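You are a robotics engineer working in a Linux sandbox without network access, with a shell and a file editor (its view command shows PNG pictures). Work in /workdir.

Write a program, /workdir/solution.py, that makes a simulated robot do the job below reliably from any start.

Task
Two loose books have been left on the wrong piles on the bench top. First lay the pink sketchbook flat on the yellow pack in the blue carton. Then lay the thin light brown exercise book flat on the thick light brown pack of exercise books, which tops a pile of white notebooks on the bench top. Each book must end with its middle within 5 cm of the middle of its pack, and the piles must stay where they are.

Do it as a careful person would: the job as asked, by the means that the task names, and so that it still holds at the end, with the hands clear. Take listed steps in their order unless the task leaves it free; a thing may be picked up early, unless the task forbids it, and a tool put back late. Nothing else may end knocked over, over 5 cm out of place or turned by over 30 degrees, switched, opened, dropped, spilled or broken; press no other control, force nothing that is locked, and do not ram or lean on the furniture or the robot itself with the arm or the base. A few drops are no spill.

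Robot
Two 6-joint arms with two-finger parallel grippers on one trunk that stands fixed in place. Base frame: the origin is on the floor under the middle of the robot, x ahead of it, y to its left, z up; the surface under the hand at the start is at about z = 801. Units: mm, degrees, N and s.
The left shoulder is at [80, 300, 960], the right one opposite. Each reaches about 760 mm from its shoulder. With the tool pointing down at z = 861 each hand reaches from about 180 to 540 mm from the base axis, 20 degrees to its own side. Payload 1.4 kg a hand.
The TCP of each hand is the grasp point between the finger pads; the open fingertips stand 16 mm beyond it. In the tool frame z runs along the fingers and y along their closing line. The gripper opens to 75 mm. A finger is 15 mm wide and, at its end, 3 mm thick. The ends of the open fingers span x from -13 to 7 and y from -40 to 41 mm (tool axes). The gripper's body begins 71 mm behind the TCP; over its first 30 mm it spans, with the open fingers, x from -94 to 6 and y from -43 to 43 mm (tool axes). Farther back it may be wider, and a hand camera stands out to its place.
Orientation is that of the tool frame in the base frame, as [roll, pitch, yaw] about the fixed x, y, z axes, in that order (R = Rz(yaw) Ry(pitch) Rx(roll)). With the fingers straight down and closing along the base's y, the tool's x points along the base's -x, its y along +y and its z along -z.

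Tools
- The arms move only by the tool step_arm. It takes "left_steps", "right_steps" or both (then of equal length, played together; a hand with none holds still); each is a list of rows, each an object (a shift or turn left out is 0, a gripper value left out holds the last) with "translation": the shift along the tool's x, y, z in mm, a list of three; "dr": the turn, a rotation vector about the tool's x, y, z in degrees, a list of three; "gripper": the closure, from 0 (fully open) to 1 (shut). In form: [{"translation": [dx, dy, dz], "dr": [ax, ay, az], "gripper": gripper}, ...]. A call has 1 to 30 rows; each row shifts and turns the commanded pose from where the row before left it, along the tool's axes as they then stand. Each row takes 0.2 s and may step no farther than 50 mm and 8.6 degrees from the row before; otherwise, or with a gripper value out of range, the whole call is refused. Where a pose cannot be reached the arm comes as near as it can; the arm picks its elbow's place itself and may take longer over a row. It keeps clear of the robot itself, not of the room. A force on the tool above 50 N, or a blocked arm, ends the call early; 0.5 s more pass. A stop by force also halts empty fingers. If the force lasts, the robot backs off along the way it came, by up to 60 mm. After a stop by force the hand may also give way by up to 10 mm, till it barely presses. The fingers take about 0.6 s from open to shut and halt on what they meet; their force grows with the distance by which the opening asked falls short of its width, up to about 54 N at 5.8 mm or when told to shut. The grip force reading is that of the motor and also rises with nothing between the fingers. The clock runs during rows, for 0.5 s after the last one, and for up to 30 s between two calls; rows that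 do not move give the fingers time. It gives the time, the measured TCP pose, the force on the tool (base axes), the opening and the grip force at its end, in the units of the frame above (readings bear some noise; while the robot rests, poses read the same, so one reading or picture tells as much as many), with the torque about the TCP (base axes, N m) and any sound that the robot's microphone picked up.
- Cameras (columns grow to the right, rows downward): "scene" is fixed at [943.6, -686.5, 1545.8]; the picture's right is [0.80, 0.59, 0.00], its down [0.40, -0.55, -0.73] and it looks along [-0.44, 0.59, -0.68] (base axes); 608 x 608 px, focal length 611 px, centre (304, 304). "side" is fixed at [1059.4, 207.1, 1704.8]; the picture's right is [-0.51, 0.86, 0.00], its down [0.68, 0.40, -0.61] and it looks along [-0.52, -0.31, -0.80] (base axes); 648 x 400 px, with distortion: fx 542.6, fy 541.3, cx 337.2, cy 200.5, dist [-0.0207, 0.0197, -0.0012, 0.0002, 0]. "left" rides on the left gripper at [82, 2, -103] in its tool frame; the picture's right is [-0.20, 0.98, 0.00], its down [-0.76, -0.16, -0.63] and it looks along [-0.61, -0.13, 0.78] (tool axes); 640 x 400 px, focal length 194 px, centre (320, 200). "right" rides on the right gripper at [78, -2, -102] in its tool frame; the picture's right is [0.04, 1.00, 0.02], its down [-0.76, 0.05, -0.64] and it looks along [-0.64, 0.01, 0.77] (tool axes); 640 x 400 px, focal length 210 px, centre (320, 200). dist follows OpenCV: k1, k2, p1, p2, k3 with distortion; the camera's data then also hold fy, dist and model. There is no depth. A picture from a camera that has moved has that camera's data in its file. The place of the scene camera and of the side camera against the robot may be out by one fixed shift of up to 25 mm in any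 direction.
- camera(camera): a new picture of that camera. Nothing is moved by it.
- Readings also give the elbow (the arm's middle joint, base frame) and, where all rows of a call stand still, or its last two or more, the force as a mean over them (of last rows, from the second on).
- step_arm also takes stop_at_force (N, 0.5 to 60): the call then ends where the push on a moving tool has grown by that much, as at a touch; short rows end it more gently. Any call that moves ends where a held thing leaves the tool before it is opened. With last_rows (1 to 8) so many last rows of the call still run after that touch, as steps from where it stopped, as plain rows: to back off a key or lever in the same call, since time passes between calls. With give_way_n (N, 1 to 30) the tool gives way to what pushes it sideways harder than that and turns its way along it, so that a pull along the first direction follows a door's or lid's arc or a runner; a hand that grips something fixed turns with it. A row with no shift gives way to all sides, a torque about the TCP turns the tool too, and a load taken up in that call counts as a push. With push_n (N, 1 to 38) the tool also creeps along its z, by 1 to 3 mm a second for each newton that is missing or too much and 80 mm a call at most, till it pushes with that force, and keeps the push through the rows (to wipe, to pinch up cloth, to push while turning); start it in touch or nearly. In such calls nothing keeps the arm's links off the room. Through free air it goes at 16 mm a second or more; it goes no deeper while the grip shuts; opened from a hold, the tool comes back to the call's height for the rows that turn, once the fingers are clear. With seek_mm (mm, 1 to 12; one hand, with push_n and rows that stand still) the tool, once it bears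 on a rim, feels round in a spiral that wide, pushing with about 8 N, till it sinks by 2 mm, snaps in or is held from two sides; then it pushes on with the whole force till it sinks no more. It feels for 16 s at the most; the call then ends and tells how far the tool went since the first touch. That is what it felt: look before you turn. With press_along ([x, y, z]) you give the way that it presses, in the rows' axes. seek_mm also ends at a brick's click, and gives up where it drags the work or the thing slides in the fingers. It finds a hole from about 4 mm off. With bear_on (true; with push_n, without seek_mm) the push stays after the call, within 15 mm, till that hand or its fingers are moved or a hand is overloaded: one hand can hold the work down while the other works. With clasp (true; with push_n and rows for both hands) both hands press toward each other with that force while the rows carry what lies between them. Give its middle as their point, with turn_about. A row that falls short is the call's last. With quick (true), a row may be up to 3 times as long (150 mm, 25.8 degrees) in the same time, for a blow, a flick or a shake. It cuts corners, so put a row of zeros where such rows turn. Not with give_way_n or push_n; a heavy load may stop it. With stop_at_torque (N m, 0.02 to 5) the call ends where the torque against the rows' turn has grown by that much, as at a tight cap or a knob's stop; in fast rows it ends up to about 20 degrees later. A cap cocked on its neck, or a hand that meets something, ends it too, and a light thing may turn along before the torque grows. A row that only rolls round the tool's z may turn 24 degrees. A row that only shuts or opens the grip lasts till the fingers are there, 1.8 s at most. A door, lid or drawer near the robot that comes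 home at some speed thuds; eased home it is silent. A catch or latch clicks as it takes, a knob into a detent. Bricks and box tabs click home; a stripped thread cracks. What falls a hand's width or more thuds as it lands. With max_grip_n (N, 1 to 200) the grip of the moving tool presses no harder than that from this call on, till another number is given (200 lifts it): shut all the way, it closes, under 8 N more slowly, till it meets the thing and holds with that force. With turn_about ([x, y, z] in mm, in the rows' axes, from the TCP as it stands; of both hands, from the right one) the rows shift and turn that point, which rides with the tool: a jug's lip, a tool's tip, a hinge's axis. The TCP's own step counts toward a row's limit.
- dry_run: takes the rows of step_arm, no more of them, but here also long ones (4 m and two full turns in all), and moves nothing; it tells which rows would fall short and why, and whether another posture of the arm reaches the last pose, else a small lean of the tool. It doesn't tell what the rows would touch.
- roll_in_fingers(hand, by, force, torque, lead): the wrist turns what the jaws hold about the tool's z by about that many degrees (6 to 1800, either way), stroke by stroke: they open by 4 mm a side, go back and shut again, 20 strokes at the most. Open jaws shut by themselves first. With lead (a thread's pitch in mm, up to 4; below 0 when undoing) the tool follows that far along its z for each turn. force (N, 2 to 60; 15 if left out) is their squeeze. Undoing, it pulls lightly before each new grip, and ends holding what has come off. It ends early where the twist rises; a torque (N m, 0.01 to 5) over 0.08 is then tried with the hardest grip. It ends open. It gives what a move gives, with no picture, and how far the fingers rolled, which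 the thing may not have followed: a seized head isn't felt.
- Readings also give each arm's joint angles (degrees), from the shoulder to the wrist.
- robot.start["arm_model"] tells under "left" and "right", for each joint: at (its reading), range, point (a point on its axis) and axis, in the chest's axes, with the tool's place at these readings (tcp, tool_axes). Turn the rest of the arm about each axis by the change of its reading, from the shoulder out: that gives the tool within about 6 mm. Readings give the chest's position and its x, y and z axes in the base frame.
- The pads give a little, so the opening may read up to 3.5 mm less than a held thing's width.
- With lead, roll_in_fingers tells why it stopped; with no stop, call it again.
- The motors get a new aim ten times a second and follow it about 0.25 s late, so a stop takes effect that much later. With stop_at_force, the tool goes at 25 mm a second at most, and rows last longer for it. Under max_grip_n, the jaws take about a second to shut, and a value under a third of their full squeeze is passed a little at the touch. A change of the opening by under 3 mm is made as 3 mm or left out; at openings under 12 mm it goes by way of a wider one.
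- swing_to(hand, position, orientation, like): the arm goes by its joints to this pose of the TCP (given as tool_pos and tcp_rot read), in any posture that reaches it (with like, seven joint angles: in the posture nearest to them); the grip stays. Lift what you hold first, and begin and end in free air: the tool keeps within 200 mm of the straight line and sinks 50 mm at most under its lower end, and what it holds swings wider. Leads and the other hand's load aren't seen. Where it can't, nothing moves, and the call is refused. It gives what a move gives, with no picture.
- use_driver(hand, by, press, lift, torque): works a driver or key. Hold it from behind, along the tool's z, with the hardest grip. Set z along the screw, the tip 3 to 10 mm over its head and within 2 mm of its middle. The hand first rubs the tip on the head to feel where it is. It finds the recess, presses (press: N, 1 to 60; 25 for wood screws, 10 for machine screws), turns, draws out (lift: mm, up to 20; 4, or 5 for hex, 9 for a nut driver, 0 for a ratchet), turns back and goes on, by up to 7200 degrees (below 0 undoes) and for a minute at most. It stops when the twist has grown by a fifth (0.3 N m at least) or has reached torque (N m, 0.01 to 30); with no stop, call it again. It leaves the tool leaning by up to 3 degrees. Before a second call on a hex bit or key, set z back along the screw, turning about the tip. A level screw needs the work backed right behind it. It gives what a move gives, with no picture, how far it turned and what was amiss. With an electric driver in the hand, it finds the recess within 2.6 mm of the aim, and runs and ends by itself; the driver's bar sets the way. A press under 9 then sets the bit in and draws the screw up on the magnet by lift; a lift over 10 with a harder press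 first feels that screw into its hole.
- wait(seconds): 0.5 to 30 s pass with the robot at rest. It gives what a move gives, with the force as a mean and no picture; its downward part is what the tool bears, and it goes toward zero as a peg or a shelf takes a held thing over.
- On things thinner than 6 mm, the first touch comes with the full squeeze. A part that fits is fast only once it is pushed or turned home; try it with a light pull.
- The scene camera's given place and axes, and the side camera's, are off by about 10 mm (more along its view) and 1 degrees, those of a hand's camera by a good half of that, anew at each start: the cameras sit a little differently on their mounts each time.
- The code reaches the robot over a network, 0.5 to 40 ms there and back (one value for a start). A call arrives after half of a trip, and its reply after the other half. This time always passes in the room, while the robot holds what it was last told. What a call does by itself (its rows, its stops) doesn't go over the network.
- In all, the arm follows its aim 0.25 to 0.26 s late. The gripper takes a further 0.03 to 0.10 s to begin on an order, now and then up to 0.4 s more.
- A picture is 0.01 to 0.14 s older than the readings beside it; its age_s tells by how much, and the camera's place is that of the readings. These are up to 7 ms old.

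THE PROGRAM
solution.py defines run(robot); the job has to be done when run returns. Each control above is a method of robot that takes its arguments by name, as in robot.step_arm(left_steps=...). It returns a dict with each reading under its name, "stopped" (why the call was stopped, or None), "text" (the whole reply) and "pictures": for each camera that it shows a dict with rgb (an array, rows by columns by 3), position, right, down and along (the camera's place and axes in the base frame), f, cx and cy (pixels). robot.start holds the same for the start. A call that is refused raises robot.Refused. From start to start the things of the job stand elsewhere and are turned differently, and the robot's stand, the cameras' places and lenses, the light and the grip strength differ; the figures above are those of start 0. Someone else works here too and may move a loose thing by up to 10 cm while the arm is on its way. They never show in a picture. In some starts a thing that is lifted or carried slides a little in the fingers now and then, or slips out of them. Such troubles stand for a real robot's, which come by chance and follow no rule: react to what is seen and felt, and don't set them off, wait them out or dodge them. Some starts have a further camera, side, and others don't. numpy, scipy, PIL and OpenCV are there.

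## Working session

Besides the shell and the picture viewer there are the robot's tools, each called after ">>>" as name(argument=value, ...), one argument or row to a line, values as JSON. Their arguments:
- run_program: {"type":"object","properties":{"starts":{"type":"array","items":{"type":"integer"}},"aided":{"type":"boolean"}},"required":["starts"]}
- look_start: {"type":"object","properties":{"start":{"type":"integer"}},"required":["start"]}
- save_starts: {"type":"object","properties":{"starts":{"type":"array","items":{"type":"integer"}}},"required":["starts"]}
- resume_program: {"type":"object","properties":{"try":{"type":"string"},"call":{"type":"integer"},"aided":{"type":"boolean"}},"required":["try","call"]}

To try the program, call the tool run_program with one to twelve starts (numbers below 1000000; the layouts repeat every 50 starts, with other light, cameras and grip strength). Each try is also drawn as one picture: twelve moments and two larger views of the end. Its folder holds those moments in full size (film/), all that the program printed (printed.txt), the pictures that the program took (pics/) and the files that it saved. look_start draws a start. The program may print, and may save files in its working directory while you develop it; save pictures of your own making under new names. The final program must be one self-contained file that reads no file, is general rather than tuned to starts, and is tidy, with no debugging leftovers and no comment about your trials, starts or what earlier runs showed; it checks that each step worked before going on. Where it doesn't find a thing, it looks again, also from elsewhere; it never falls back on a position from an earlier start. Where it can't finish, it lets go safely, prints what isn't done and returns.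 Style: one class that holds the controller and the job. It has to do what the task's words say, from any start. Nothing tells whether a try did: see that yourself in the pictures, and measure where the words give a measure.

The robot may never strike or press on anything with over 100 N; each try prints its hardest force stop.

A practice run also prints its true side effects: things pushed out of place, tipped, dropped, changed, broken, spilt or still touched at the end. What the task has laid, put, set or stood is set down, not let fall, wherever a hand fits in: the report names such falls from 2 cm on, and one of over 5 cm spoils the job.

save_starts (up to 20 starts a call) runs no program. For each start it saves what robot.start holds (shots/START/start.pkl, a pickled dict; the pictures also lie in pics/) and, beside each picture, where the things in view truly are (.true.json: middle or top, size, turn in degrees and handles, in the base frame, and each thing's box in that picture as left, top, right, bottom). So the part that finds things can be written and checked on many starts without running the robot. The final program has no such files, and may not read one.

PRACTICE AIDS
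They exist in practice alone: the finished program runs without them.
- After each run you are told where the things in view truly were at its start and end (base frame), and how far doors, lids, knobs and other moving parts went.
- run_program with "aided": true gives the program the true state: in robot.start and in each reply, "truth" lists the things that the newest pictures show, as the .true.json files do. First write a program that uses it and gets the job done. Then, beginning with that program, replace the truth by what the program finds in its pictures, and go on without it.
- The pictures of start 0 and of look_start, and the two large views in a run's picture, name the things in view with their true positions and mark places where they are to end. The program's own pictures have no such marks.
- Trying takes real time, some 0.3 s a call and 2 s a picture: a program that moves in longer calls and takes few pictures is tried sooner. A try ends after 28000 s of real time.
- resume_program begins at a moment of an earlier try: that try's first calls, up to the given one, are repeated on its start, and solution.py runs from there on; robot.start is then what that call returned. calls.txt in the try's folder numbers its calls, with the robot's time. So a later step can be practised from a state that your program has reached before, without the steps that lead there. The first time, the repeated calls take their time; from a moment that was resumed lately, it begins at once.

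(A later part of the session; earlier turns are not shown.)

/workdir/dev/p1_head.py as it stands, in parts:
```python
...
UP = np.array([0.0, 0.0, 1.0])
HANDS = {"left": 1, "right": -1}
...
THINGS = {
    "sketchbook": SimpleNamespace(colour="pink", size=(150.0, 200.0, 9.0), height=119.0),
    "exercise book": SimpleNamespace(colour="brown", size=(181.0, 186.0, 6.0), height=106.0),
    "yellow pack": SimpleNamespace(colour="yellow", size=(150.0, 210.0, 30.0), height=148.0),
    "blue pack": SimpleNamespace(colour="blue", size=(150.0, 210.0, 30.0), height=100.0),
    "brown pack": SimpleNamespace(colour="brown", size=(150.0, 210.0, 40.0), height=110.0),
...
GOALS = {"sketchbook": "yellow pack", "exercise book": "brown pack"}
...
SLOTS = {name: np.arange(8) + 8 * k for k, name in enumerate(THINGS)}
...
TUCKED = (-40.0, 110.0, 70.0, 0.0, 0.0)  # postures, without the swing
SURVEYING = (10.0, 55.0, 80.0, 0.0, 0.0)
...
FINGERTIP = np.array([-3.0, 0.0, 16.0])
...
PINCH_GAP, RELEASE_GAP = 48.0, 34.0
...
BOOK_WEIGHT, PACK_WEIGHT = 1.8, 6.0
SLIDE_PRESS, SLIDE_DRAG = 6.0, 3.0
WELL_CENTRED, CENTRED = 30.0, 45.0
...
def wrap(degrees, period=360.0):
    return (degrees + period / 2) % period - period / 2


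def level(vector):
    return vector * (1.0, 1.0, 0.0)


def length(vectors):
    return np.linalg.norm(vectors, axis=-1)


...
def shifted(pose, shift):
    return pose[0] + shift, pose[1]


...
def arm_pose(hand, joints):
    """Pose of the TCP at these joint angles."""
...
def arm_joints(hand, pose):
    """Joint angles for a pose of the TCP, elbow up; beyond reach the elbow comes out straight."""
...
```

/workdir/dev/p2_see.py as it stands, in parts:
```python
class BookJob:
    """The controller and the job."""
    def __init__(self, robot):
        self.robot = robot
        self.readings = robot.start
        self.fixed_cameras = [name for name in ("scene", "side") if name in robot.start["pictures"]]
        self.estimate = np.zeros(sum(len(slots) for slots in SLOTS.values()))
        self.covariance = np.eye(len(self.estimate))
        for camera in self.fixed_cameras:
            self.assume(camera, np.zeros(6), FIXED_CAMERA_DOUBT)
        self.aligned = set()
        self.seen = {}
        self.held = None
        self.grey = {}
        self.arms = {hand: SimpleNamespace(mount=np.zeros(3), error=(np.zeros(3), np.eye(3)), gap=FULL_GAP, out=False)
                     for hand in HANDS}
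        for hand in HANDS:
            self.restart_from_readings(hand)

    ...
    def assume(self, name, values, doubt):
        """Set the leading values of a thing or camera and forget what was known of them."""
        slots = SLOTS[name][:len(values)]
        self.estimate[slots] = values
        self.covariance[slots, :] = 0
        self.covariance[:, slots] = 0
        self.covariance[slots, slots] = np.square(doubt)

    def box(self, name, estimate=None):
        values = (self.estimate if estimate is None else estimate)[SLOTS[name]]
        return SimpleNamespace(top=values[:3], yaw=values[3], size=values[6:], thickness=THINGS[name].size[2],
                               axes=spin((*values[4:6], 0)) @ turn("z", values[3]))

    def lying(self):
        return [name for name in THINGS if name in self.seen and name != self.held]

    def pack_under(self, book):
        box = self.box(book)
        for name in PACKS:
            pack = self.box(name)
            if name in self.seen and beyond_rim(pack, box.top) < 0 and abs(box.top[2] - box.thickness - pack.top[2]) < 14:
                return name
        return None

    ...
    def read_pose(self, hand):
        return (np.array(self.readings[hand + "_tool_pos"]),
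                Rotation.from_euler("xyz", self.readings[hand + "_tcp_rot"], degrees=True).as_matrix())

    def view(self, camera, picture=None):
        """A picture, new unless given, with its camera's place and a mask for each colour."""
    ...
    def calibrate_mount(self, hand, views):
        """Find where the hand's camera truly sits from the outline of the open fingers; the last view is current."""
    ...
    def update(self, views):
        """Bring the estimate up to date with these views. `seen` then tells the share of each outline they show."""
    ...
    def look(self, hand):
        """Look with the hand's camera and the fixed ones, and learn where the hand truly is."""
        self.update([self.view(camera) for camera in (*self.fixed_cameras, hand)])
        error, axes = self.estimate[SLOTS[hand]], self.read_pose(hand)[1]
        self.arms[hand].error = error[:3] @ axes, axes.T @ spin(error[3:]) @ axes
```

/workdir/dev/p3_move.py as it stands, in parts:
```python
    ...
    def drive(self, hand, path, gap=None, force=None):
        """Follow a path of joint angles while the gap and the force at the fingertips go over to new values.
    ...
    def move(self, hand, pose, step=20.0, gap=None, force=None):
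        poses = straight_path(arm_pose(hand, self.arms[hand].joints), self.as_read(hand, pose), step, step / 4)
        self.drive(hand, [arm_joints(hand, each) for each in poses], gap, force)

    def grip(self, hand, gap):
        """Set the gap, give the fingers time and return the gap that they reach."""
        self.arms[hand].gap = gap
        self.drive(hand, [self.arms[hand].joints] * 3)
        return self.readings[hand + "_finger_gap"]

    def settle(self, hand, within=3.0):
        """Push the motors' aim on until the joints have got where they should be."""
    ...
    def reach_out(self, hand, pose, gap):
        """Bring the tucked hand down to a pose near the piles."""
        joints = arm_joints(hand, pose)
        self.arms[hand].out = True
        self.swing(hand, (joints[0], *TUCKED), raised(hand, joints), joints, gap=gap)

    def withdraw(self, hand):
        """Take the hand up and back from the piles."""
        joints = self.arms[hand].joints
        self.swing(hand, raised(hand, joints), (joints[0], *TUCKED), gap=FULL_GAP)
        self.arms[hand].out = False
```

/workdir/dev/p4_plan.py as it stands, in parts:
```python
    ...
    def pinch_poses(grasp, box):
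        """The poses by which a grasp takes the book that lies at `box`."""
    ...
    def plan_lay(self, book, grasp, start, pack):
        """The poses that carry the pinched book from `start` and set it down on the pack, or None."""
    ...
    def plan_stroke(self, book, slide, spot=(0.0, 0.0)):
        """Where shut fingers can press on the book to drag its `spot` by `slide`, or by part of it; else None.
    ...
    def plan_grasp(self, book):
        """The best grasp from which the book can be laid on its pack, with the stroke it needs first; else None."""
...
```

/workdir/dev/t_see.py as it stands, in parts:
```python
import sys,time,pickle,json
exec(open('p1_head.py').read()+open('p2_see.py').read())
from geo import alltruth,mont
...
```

```bash
cd /workdir/dev; cat > p5_job.py <<'E'

    # ---- the job ----

    def survey(self, hands, swing=20.0, calibrate=False):
        """Look over the piles from high up with these hands, tuck them in, and look with the fixed cameras."""
        views = []
        for hand in hands:
            self.swing(hand, (-swing * HANDS[hand], *SURVEYING))
            views.append(self.view(hand))
            if calibrate:
                self.calibrate_mount(hand, [self.view(hand, self.robot.start["pictures"][hand]), views[-1]])
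            self.swing(hand, (0.0, *TUCKED))
        self.update([self.view(camera) for camera in self.fixed_cameras] + views)

    def find(self, *names):
        """Make sure that these things were seen at the last look, and look from elsewhere if not."""
        for swing in (40.0, 0.0, None):
            missing = [name for name in names if self.seen.get(name, 0.0) < (0.3 if name in GOALS else 0.0)
                       or name not in self.seen]
            if not missing:
                return True
            if swing is not None:
                self.survey(HANDS, swing)
        print("Can't see the " + " or the ".join(missing) + ".")
        return False

    def come_close(self, hand, book, pose, gap):
        """Bring the hand near the book and look; tell how far the book lies from where it was, or None if too far."""
        before = self.box(book)
        self.reach_out(hand, pose, gap)
        self.grip(hand, gap)
        self.look(hand)
        after = self.box(book)
        if length(after.top - before.top) > 15 or abs(after.yaw - before.yaw) > 8 or self.seen[book] < 0.3:
            return None
        return after.top - before.top

    def slide(self, book, stroke):
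        """Drag the book along its pack with shut fingertips."""
        hand = stroke.hand
        offset = self.come_close(hand, book, stroke.look, 0.0)
        if offset is None:
            return
        down, press = shifted(stroke.down, offset), -SLIDE_PRESS * UP
        self.move(hand, shifted(down, 30 * UP))
        self.move(hand, shifted(down, 12 * UP), 6)
        self.settle(hand)
        self.move(hand, down, 4)
        self.drive(hand, [self.arms[hand].joints] * 4, force=press)
        self.drive(hand, [self.arms[hand].joints] * 3, force=press + SLIDE_DRAG * stroke.shift / length(stroke.shift))
        self.move(hand, shifted(down, stroke.shift), 4)
        self.drive(hand, [self.arms[hand].joints] * 3, force=np.zeros(3))
        self.move(hand, shifted(down, stroke.shift + 30 * UP), 10)

    def holds(self, hand, book):
        return 1.5 < self.readings[hand + "_finger_gap"] < THINGS[book].size[2] + 6

    def pinch(self, book, grasp):
        """Take the book by the faces of its free edge; return the plan for laying it, or None if it isn't held."""
        hand = grasp.hand
        if self.come_close(hand, book, self.pinch_poses(grasp, self.box(book)).look, PINCH_GAP) is None:
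            return None
        poses = self.pinch_poses(grasp, self.box(book))
        plan = self.plan_lay(book, grasp, poses.shut, GOALS[book])
        if plan is None:
            return None
        self.move(hand, poses.back, 15)
        for pose in (poses.front, poses.inside):
            self.move(hand, pose, 8)
            self.settle(hand)
        self.move(hand, poses.shut, length(poses.shut[0] - poses.inside[0]) / 8, gap=0.0)
        self.grip(hand, 0.0)
        if self.holds(hand, book):
            self.held = book
            return plan
        self.move(hand, poses.inside, 5, gap=PINCH_GAP)
        self.move(hand, poses.back, 10)
        return None

    def lay(self, book, hand, plan):
        """Carry the book over, set its far edge down, and let its near edge slide off the lower finger."""
        for pose, step in ((plan.lift, 8), (plan.over, 20), (plan.down, 6)):
            self.move(hand, pose, step, force=BOOK_WEIGHT * UP)
            if pose is not plan.down:
                self.settle(hand, 6)
            if not self.holds(hand, book):
                raise RuntimeError(f"the {book} slipped out")
        self.grip(hand, 16.0)
        self.arms[hand].trim = np.zeros(6)
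        self.move(hand, plan.loose, 10, gap=RELEASE_GAP, force=np.zeros(3))
        self.settle(hand, 5)
        self.move(hand, plan.out, 8)
        self.held = None
        self.assume(book, plan.place, (15, 15, 2, 8))

    def distance_from_goal(self, book):
        if self.pack_under(book) != GOALS[book]:
            return np.inf
        return length(level(self.box(book).top - self.box(GOALS[book]).top))

    def put_right(self, book):
        """Work on the book, one action and one look at a time, until it is seen to lie on its pack."""
        pack = GOALS[book]
        for _ in range(10):
            if not self.find(book, pack):
                return False
            if self.distance_from_goal(book) < WELL_CENTRED or not self.pack_under(book):
                break
            grasp, stroke = None, None
            if self.pack_under(book) == pack:
                stroke = self.plan_stroke(book, 0.8 * level(self.box(pack).top - self.box(book).top))
            if not stroke and self.distance_from_goal(book) > CENTRED:
                grasp = self.plan_grasp(book)
                stroke = grasp and grasp.stroke
            if not stroke and not grasp:
                break
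            hand = (stroke or grasp).hand
            try:
                if stroke:
                    self.slide(book, stroke)
                elif plan := self.pinch(book, grasp):
                    self.lay(book, hand, plan)
            except RuntimeError as trouble:
                print(f"Starting over: {trouble}.")
                self.held = None
            self.withdraw(hand)
            self.survey([hand])
        return self.distance_from_goal(book) < CENTRED

    def run(self):
        for hand in HANDS:
            (x, y, z), axes = self.read_pose(hand)
            self.move(hand, (np.array([min(x - 10, 300), y, max(z, 1000)]), axes), 30)
        self.survey(HANDS, calibrate=True)
        books = list(GOALS)
        while books and self.put_right(books[0]):
            books.pop(0)
        for book in books:
            print(f"Not done: the {book} does not lie on the middle of the {GOALS[book]}.")


def run(robot):
    BookJob(robot).run()
E
cat > harness.py <<'E'


def run(robot):
    import sys,pickle,traceback
    real=sys.stdout;sys.stdout=open('out.txt','w',buffering=1)
    np.set_printoptions(precision=1,suppress=True,linewidth=250)
    LOG=[];T={};BRIEF=[]
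    def note(r):
        for x in r.get('truth') or []:
            n={'sketchbook':'sketchbook','exercise book':'exercise book','exercise book pack of six':'brown pack'}.get(x['name'])
            if x['name']=='small notebook pack of five' and x['size'][2]<33: n='yellow pack' if x['centre'][1]>50 else 'blue pack'
            if n:
                new=np.r_[np.array(x['centre'])+UP*x['size'][2]/2,x['yaw'],x['tilt']]
                if n not in T or np.abs(new-T[n]).max()>=2: print('      T',n,new);T[n]=new
    class R:
        start=robot.start;Refused=robot.Refused
        def __getattr__(s,k):
            def f(**kw):
                r=getattr(robot,k)(**kw);LOG.append((k,kw,r));note(r)
                if r.get('stopped'):print('STOPPED',r['stopped']);BRIEF.append('STOP')
                for kk in r:
                    if 'sound' in kk or 'heard' in kk:print('SOUND',r[kk])
                return r
            return f
    if NOSIDE: R.start=dict(robot.start,pictures={k:v for k,v in robot.start['pictures'].items() if k!='side'})
    note(robot.start);LOG.append(('start',{},R.start))
    j=BookJob(R())
    def wrapm(name,after=None,before=None):
        f=getattr(j,name,None)
        if not f:return
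        def g(*a,**k):
            if before:before(*a,**k)
            r=f(*a,**k)
            if after:after(r,*a,**k)
            return r
        setattr(j,name,g)
    def drv(r,h,path,*a,**k):
        w=arm_pose(h,j.arms[h].joints);p=j.read_pose(h);e=j.arms[h].error
        who=[f.name+str(f.lineno) for f in traceback.extract_stack() if f.name not in('g','drv','run')][-2:]
        print(f"  #{len(LOG)-1}",*who,h[0],'tip',p[0]+p[1]@e[0]+p[1]@e[1]@FINGERTIP,'err',p[0]-w[0],'dq',arm_joints(h,p)-j.arms[h].joints,'gap',j.readings[h+'_finger_gap'])
    def upd(r,views):
        LOG.append(('state',[v.camera for v in views],dict(estimate=j.estimate.copy(),seen=dict(j.seen),held=j.held,mount={h:j.arms[h].mount for h in HANDS})))
        print('UPDATE',len(LOG)-1,[v.camera for v in views],' '.join(f"{n[:2]}{(np.r_[j.box(n).top,j.box(n).yaw] if n not in T else np.r_[j.box(n).top-T[n][:3],wrap(j.box(n).yaw-T[n][3],90)]).round().astype(int)}{j.seen[n]:.1f}" for n in j.lying()),j.estimate[SLOTS[views[-1].camera]])
    def preupd(views):
        LOG.append(('pre',[v.camera for v in views],dict(estimate=j.estimate.copy(),covariance=j.covariance.copy(),seen=dict(j.seen),held=j.held,aligned=set(j.aligned),grey=dict(j.grey))))
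    def pg(g,b,*a):
        print('PLAN',b,g and {k:(np.round(v,1) if k!='hand' else v) for k,v in vars(g).items() if k!='stroke'})
    def act(n):
        def f(b,*a,**k):
            print('ACT',n,b,(a[0].hand,a[0].shift,a[0].down[0]) if n=='slide' else '');BRIEF.append(n+':'+str(b)[:2])
        return f
    wrapm('drive',drv);wrapm('update',upd,preupd);wrapm('plan_grasp',pg)
    for n in('slide','pinch','lay'):wrapm(n,None,act(n))
    try: j.run()
    except Exception: traceback.print_exc(file=sys.stdout);BRIEF.append('EXCEPTION')
    finally:
        pickle.dump(LOG,open('log.pkl','wb'));sys.stdout=real
        print(*BRIEF,[round(j.distance_from_goal(b)) if np.isfinite(j.distance_from_goal(b)) else None for b in GOALS])
E
cat > build.sh <<'E'
#!/bin/bash
cd /workdir/dev
cat p1_head.py <(echo) p2_see.py p3_move.py p4_plan.py p5_job.py > ../solution.py
if [ "$1" != final ]; then echo "NOSIDE=${NOSIDE:-0}" >> ../solution.py; cat harness.py >> ../solution.py; fi
python3 -m py_compile ../solution.py && wc -l ../solution.py
E
chmod +x build.sh; ./build.sh; sed -i "s/exec(open('p1_head.py').read()+open('p2_see.py').read())/exec(''.join(open(f).read() for f in ('p1_head.py','p2_see.py','p3_move.py','p4_plan.py','p5_job.py')))/" t_see.py; python3 t_see.py | cut -c1-170 | awk '{print}' | sed -n '1,40p'
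```

```text
953 ../solution.py
0 5 e[ 1  2 19  2  1] y0 s[10  9  9  3  3] 0.4s | 5 e[1 2 4 3 2] y1 s[10 10  9  3  3] 0.5s
1 5 e[ 9  1 17  0 10] y0 s[9 9 9 3 3] 0.4s | 5 e[1 1 5 1 1] y0 s[10 10  9  3  3] 0.5s
2 5 e[ 3  0 19  2  3] y1 s[10  9  9  3  3] 0.4s | 5 e[2 1 4 2 1] y1 s[10  9  9  3  3] 0.5s
3 5 e[ 2  1 15  7  3] y3 s[10 10  6  2  3] 0.4s | 5 e[1 1 4 5 0] y1 s[10 10  8  3  3] 0.5s
4 5 e[ 2  4 19  3  0] y1 s[10 10  8  3  3] 0.4s | 5 e[1 1 2 1 1] y1 s[10 10  9  3  3] 0.5s
5 4 e[ 7  9 12  8] y1 s[10  6  8  3] 0.3s | 5 e[1 3 5 3 2] y0 s[10 10  9  3  3] 0.7s
6 5 e[1 3 5 5 2] y0 s[10 10  8  3  3] 0.4s | 5 e[1 1 4 1 1] y1 s[10 10  9  3  3] 0.5s
7 5 e[ 1  2 12  2  5] y1 s[10  9  9  3  3] 0.4s | 5 e[1 2 2 0 1] y1 s[10 10  9  3  3] 0.5s
8 5 e[ 0  1 18  2  1] y0 s[10  9  9  3  3] 0.4s | 5 e[1 1 5 1 1] y0 s[10 10  9  3  3] 0.5s
9 5 e[ 1  1 15  1  1] y0 s[ 9 10  5  3  2] 0.4s | 5 e[2 1 2 1 4] y0 s[10 10  7  3  3] 0.7s
10 5 e[ 2  0 14  1  2] y0 s[10 10  6  3  3] 0.4s | 5 e[1 3 2 3 2] y0 s[10 10  8  3  3] 0.5s
11 5 e[5 2 3 1 5] y1 s[10  8  8  3  3] 0.4s | 5 e[1 2 2 0 1] y1 s[10  9  9  3  3] 0.5s
12 5 e[ 2  0 13  1  1] y0 s[10 10  8  3  3] 0.4s | 5 e[1 1 1 2 0] y0 s[10 10  9  3  3] 0.5s
13 5 e[ 1  5 24  6  0] y1 s[ 8 10  8  3  3] 0.3s | 5 e[1 3 2 4 0] y0 s[10 10  9  3  3] 0.5s
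14 5 e[ 2 12 17 12  5] y2 s[10 10  9  3  3] 0.4s | 5 e[2 1 3 1 1] y1 s[10 10  9  3  3] 0.5s
15 5 e[ 8  0 14  2  9] y2 s[10 10  8  3  2] 0.4s | 5 e[ 5  0 15  3  7] y2 s[10 10  9  3  3] 0.5s
16 5 e[ 2  1 20  3  5] y1 s[9 9 8 3 4] 0.4s | 5 e[2 1 2 1 3] y1 s[10 10  9  3  4] 0.5s
17 5 e[ 1 14 25 16  1] y1 s[10  9  6  3  3] 0.4s | 5 e[2 3 2 2 1] y1 s[10 10  8  3  3] 0.5s
18 5 e[ 4  3 25  3  1] y0 s[9 9 7 3 3] 0.3s | 5 e[2 2 2 2 0] y1 s[10 10  9  3  3] 0.5s
19 5 e[ 2  0 18  2  2] y0 s[10  9  8  3  3] 0.4s | 5 e[4 1 5 2 1] y1 s[10 10  8  3  3] 0.5s
20 5 e[ 1  0 19  2  8] y1 s[9 9 6 3 2] 0.4s | 5 e[0 2 3 4 1] y1 s[10 10  9  3  3] 0.5s
21 5 e[ 2  3 14  1  3] y0 s[9 7 8 3 3] 0.4s | 5 e[1 2 3 1 0] y1 s[10 10  9  3  3] 0.5s
22 5 e[ 3  3 14  4  2] y0 s[10  9  9  3  3] 0.4s | 5 e[2 1 7 1 2] y1 s[10 10  9  3  3] 0.5s
23 5 e[ 3  7 14  7  1] y1 s[10  9  9  3  3] 0.4s | 5 e[2 2 2 0 2] y2 s[10 10  9  3  3] 0.5s
24 5 e[ 0 21 18 23  3] y0 s[ 9 10  8  3  3] 0.4s | 5 e[1 1 3 1 3] y1 s[10 10  9  3  3] 0.5s
25 5 e[ 3  1 18  3 11] y1 s[10  9  8  3  2] 0.4s | 5 e[2 1 2 1 0] y0 s[10 10  9  3  3] 0.5s
26 5 e[ 4  2 19  1  4] y1 s[ 9 10  7  3  3] 0.3s | 5 e[1 1 3 2 2] y1 s[10 10  9  3  3] 0.5s
27 5 e[ 2  5 16  6  1] y1 s[10 10  8  3  3] 0.3s | 5 e[1 2 2 2 1] y1 s[10 10  9  3  3] 0.5s
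28 3 e[ 26  19 358] y43 s[10  5  0] 0.4s | 3 e[  4   1 308] y41 s[10  9  5] 0.5s
29 5 e[1 2 9 2 1] y1 s[9 9 8 3 3] 0.4s | 5 e[1 3 7 3 0] y1 s[10 10  8  3  3] 0.5s
30 5 e[ 1  1 16  0  1] y0 s[10 10  5  3  3] 0.3s | 5 e[0 2 3 2 0] y0 s[10 10  8  3  3] 0.5s
31 5 e[ 2  1 15  3  2] y1 s[9 6 7 3 2] 0.3s | 5 e[1 2 2 2 1] y0 s[9 7 8 3 3] 0.5s
32 5 e[ 2  1 21  1  3] y1 s[9 8 9 3 3] 0.4s | 5 e[2 1 4 1 2] y1 s[10  8  9  3  3] 0.5s
33 5 e[ 1  0 15  3  2] y1 s[10 10  7  3  3] 0.4s | 5 e[1 1 2 4 2] y1 s[10 10  9  3  3] 0.5s
34 5 e[ 2  6 19  5  1] y1 s[10  9  8  3  3] 0.4s | 5 e[0 5 6 4 1] y0 s[10 10  9  3  3] 0.5s
35 5 e[ 3  8 19  7  2] y2 s[9 9 6 3 2] 0.4s | 5 e[1 3 1 3 0] y0 s[10  9  8  3  3] 0.5s
36 5 e[ 2  1 16  2  5] y1 s[10 10  8  3  3] 0.4s | 5 e[1 2 5 1 2] y1 s[10 10  8  3  3] 0.5s
37 5 e[ 4  0 16  1  4] y0 s[ 9 10  9  3  3] 0.4s | 5 e[2 1 2 2 1] y0 s[10 10  9  3  3] 0.5s
38 5 e[4 0 1 2 3] y1 s[9 9 7 3 3] 0.3s | 5 e[2 1 8 2 2] y1 s[10  9  7  3  3] 0.5s
39 5 e[ 4  2 10  3  5] y0 s[10  7  9  3  3] 0.3s | 5 e[0 2 6 3 0] y0 s[10  7  9  3  3] 0.5s
```

>>> run_program(
  starts=[0,27,28,33],
  aided=true,
)

```text
start 0: the program ran to its end; ended at 136 s after 96 calls; force stops 0; side effects: none; picture: runs/008_start0/film.png
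truly, at the start (base frame, mm): sketchbook middle [675.0, -92.0, 916.0], turned -164.0 degrees; small notebook pack of five middle [613.0, 156.0, 934.0], turned -89.0 degrees; exercise book middle [663.0, -374.0, 904.0], turned -90.0 degrees; exercise book pack of six middle [696.0, -133.0, 891.0], turned -164.0 degrees; display carton middle [598.0, 171.0, 854.0], turned -90.0 degrees; small notebook pack of five middle [613.0, 156.0, 900.0], turned -90.0 degrees; small notebook pack of five middle [616.0, 156.0, 862.0], turned -89.0 degrees; bench basket pull handle middle [676.0, 366.0, 1027.0], turned to -0.0 degrees (shut 0.0, open 140.0); small notebook pack of five middle [708.0, -374.0, 886.0], turned -90.0 degrees; notebook pack of five middle [728.0, -374.0, 854.0], turned -90.0 degrees; notebook pack of five middle [728.0, -374.0, 819.0], turned -90.0 degrees; notebook pack of five middle [727.0, -104.0, 854.0], turned -2.0 degrees; notebook pack of five middle [727.0, -104.0, 819.0], turned -2.0 degrees; bench basket front left wheel middle [780.0, 218.0, 832.0], turned to 0.0 degrees (shut 0.0, open 360.0)
truly, at the end (base frame, mm): sketchbook middle [600.0, 149.0, 953.0], turned -169.0 degrees; small notebook pack of five middle [612.0, 156.0, 934.0], turned -89.0 degrees; exercise book middle [689.0, -133.0, 914.0], turned -85.0 degrees; exercise book pack of six middle [696.0, -133.0, 891.0], turned -164.0 degrees; small notebook pack of five middle [613.0, 156.0, 900.0], turned -90.0 degrees; bench basket pull handle middle [676.0, 366.0, 1027.0], turned to -0.0 degrees (shut 0.0, open 140.0)
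truly, parts that move: bench basket pull handle turns from 0 (shut) to 140 (open) degrees: -0 at the start, -0 to -0 on the way, -0 at the end; bench basket front left wheel turns from 0 (shut) to 360 (open) degrees: 0 at the start, 0 to 0 on the way, 0 at the end; bench basket front handle turns from 0 (shut) to 92 (open) degrees: -0 at the start, -0 to -0 on the way, -0 at the end
slide:sk slide:sk pinch:sk lay:sk pinch:ex lay:ex [11, 9]

start 27: the program ran to its end; ended at 198 s after 141 calls; force stops 0; side effects: none; picture: runs/008_start27/film.png
truly, at the start (base frame, mm): sketchbook middle [668.0, 142.0, 915.0], turned 86.0 degrees; small notebook pack of five middle [596.0, 396.0, 933.0], turned -96.0 degrees; exercise book middle [599.0, -138.0, 903.0], turned -97.0 degrees; exercise book pack of six middle [622.0, 137.0, 890.0], turned 86.0 degrees; rubber stamp middle [557.0, -422.0, 839.0], turned -151.0 degrees; small notebook pack of five middle [643.0, -143.0, 885.0], turned -97.0 degrees; small notebook pack of five middle [596.0, 396.0, 899.0], turned -98.0 degrees; notebook pack of five middle [663.0, -146.0, 853.0], turned -97.0 degrees; small notebook pack of five middle [598.0, 396.0, 861.0], turned -96.0 degrees; small notebook pack of five middle [594.0, 408.0, 823.0], turned 76.0 degrees; notebook pack of five middle [663.0, -146.0, 818.0], turned -97.0 degrees; display carton middle [598.0, 411.0, 854.0], turned -97.0 degrees; marker pen middle [753.0, -367.0, 809.0], turned -136.0 degrees; ink pad middle [691.0, -567.0, 808.0], turned -97.0 degrees; notebook pack of five middle [684.0, 143.0, 853.0], turned 13.0 degrees; notebook pack of five middle [684.0, 143.0, 818.0], turned 13.0 degrees
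truly, at the end (base frame, mm): sketchbook middle [587.0, 394.0, 952.0], turned 91.0 degrees; small notebook pack of five middle [596.0, 396.0, 933.0], turned -96.0 degrees; exercise book middle [676.0, 129.0, 913.0], turned -88.0 degrees; exercise book pack of six middle [623.0, 136.0, 890.0], turned 86.0 degrees; small notebook pack of five middle [596.0, 396.0, 899.0], turned -98.0 degrees; rubber stamp middle [557.0, -422.0, 839.0], turned -151.0 degrees; small notebook pack of five middle [598.0, 396.0, 861.0], turned -96.0 degrees
truly, parts that move: bench basket front left wheel turns from 0 (shut) to 360 (open) degrees: 0 at the start, 0 to 0 on the way, 0 at the end; bench basket pull handle turns from 0 (shut) to 140 (open) degrees: -0 at the start, -0 to -0 on the way, -0 at the end; bench basket front handle turns from 0 (shut) to 92 (open) degrees: -0 at the start, -0 to -0 on the way, -0 at the end
slide:sk pinch:sk lay:sk pinch:ex lay:ex slide:ex slide:ex slide:ex [6, None]

start 28: the program ran to its end; ended at 112 s after 79 calls; force stops 0; side effects: none; picture: runs/008_start28/film.png
truly, at the start (base frame, mm): sketchbook middle [583.0, -95.0, 909.0], turned -47.0 degrees; small notebook pack of five middle [526.0, 189.0, 928.0], turned -98.0 degrees; exercise book middle [548.0, -350.0, 898.0], turned -95.0 degrees; exercise book pack of six middle [610.0, -59.0, 885.0], turned -47.0 degrees; small notebook pack of five middle [593.0, -354.0, 880.0], turned -95.0 degrees; notebook pack of five middle [613.0, -356.0, 847.0], turned -95.0 degrees; notebook pack of five middle [613.0, -356.0, 812.0], turned -95.0 degrees; small notebook pack of five middle [526.0, 189.0, 894.0], turned -99.0 degrees; small notebook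 pack of five middle [529.0, 189.0, 856.0], turned -98.0 degrees; small notebook pack of five middle [532.0, 204.0, 818.0], turned 84.0 degrees; display carton middle [536.0, 199.0, 847.0], turned -95.0 degrees; notebook pack of five middle [636.0, -76.0, 847.0], turned 2.0 degrees; rubber stamp middle [502.0, -615.0, 834.0], turned -46.0 degrees; notebook pack of five middle [634.0, -72.0, 812.0], turned 2.0 degrees; bench basket pull handle middle [631.0, 386.0, 1021.0], turned to -0.0 degrees (shut 0.0, open 140.0); bench basket front left wheel middle [721.0, 229.0, 826.0], turned to 0.0 degrees (shut 0.0, open 360.0)
truly, at the end (base frame, mm): sketchbook middle [526.0, 191.0, 947.0], turned -41.0 degrees; small notebook pack of five middle [530.0, 212.0, 928.0], turned -89.0 degrees; exercise book middle [602.0, -64.0, 908.0], turned -87.0 degrees; exercise book pack of six middle [608.0, -59.0, 885.0], turned -47.0 degrees; small notebook pack of five middle [527.0, 190.0, 894.0], turned -99.0 degrees; small notebook pack of five middle [530.0, 189.0, 856.0], turned -98.0 degrees; bench basket pull handle middle [631.0, 386.0, 1021.0], turned to -0.0 degrees (shut 0.0, open 140.0); display carton middle [536.0, 199.0, 847.0], turned -95.0 degrees; small notebook pack of five middle [593.0, -354.0, 880.0], turned -95.0 degrees; small notebook pack of five middle [532.0, 205.0, 818.0], turned 84.0 degrees; notebook pack of five middle [613.0, -356.0, 847.0], turned -95.0 degrees
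truly, parts that move: bench basket pull handle turns from 0 (shut) to 140 (open) degrees: -0 at the start, -0 to -0 on the way, -0 at the end; bench basket front left wheel turns from 0 (shut) to 360 (open) degrees: 0 at the start, 0 to 0 on the way, 0 at the end; bench basket front handle turns from 0 (shut) to 92 (open) degrees: -0 at the start, -0 to -0 on the way, -0 at the end; bench basket front right wheel turns from 0 (shut) to 360 (open) degrees: 0 at the start, 0 to 0 on the way, 0 at the end
pinch:sk lay:sk slide:sk pinch:ex lay:ex [21, 8]

start 33: the program ran to its end; ended at 84 s after 56 calls; force stops 0; side effects: none; picture: runs/008_start33/film.png
truly, at the start (base frame, mm): sketchbook middle [503.0, 13.0, 924.0], turned -115.0 degrees; small notebook pack of five middle [414.0, 261.0, 942.0], turned -81.0 degrees; exercise book middle [526.0, -266.0, 912.0], turned -85.0 degrees; exercise book pack of six middle [547.0, 2.0, 899.0], turned -115.0 degrees; bench basket pull handle middle [479.0, 473.0, 1035.0], turned to -0.0 degrees (shut 0.0, open 140.0); small notebook pack of five middle [414.0, 261.0, 908.0], turned -82.0 degrees; small notebook pack of five middle [571.0, -262.0, 894.0], turned -85.0 degrees; small notebook pack of five middle [417.0, 262.0, 870.0], turned -81.0 degrees; display carton middle [417.0, 272.0, 862.0], turned -85.0 degrees; small notebook pack of five middle [414.0, 271.0, 832.0], turned 99.0 degrees; notebook pack of five middle [591.0, -260.0, 862.0], turned -85.0 degrees; notebook pack of five middle [591.0, -260.0, 827.0], turned -85.0 degrees; bench basket front handle middle [580.0, 481.0, 1171.0], turned to -0.0 degrees (shut 0.0, open 92.0); bench basket front right wheel middle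 [571.0, 629.0, 840.0], turned to 0.0 degrees (shut 0.0, open 360.0); rubber stamp middle [538.0, -593.0, 848.0], turned -71.0 degrees; bench basket front left wheel middle [595.0, 334.0, 840.0], turned to 0.0 degrees (shut 0.0, open 360.0)
truly, at the end (base frame, mm): sketchbook middle [396.0, 248.0, 961.0], turned -100.0 degrees; small notebook pack of five middle [414.0, 261.0, 942.0], turned -81.0 degrees; exercise book middle [542.0, -1.0, 922.0], turned -81.0 degrees; exercise book pack of six middle [547.0, 2.0, 899.0], turned -115.0 degrees; small notebook pack of five middle [414.0, 261.0, 908.0], turned -82.0 degrees; small notebook pack of five middle [417.0, 262.0, 870.0], turned -81.0 degrees; bench basket pull handle middle [479.0, 473.0, 1035.0], turned to -0.0 degrees (shut 0.0, open 140.0); display carton middle [417.0, 272.0, 862.0], turned -85.0 degrees; small notebook pack of five middle [414.0, 271.0, 832.0], turned 99.0 degrees; small notebook pack of five middle [571.0, -262.0, 894.0], turned -85.0 degrees; bench basket front handle middle [580.0, 481.0, 1171.0], turned to -0.0 degrees (shut 0.0, open 92.0); notebook pack of five middle [591.0, -260.0, 862.0], turned -85.0 degrees; bench basket front left wheel middle [595.0, 334.0, 840.0], turned to 0.0 degrees (shut 0.0, open 360.0); notebook pack of five middle [591.0, -260.0, 827.0], turned -85.0 degrees
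truly, parts that move: bench basket pull handle turns from 0 (shut) to 140 (open) degrees: -0 at the start, -0 to -0 on the way, -0 at the end; bench basket front handle turns from 0 (shut) to 92 (open) degrees: -0 at the start, -0 to -0 on the way, -0 at the end; bench basket front right wheel turns from 0 (shut) to 360 (open) degrees: 0 at the start, 0 to 0 on the way, 0 at the end; bench basket front left wheel turns from 0 (shut) to 360 (open) degrees: 0 at the start, 0 to 0 on the way, 0 at the end
pinch:sk lay:sk pinch:ex lay:ex [20, 8]
```

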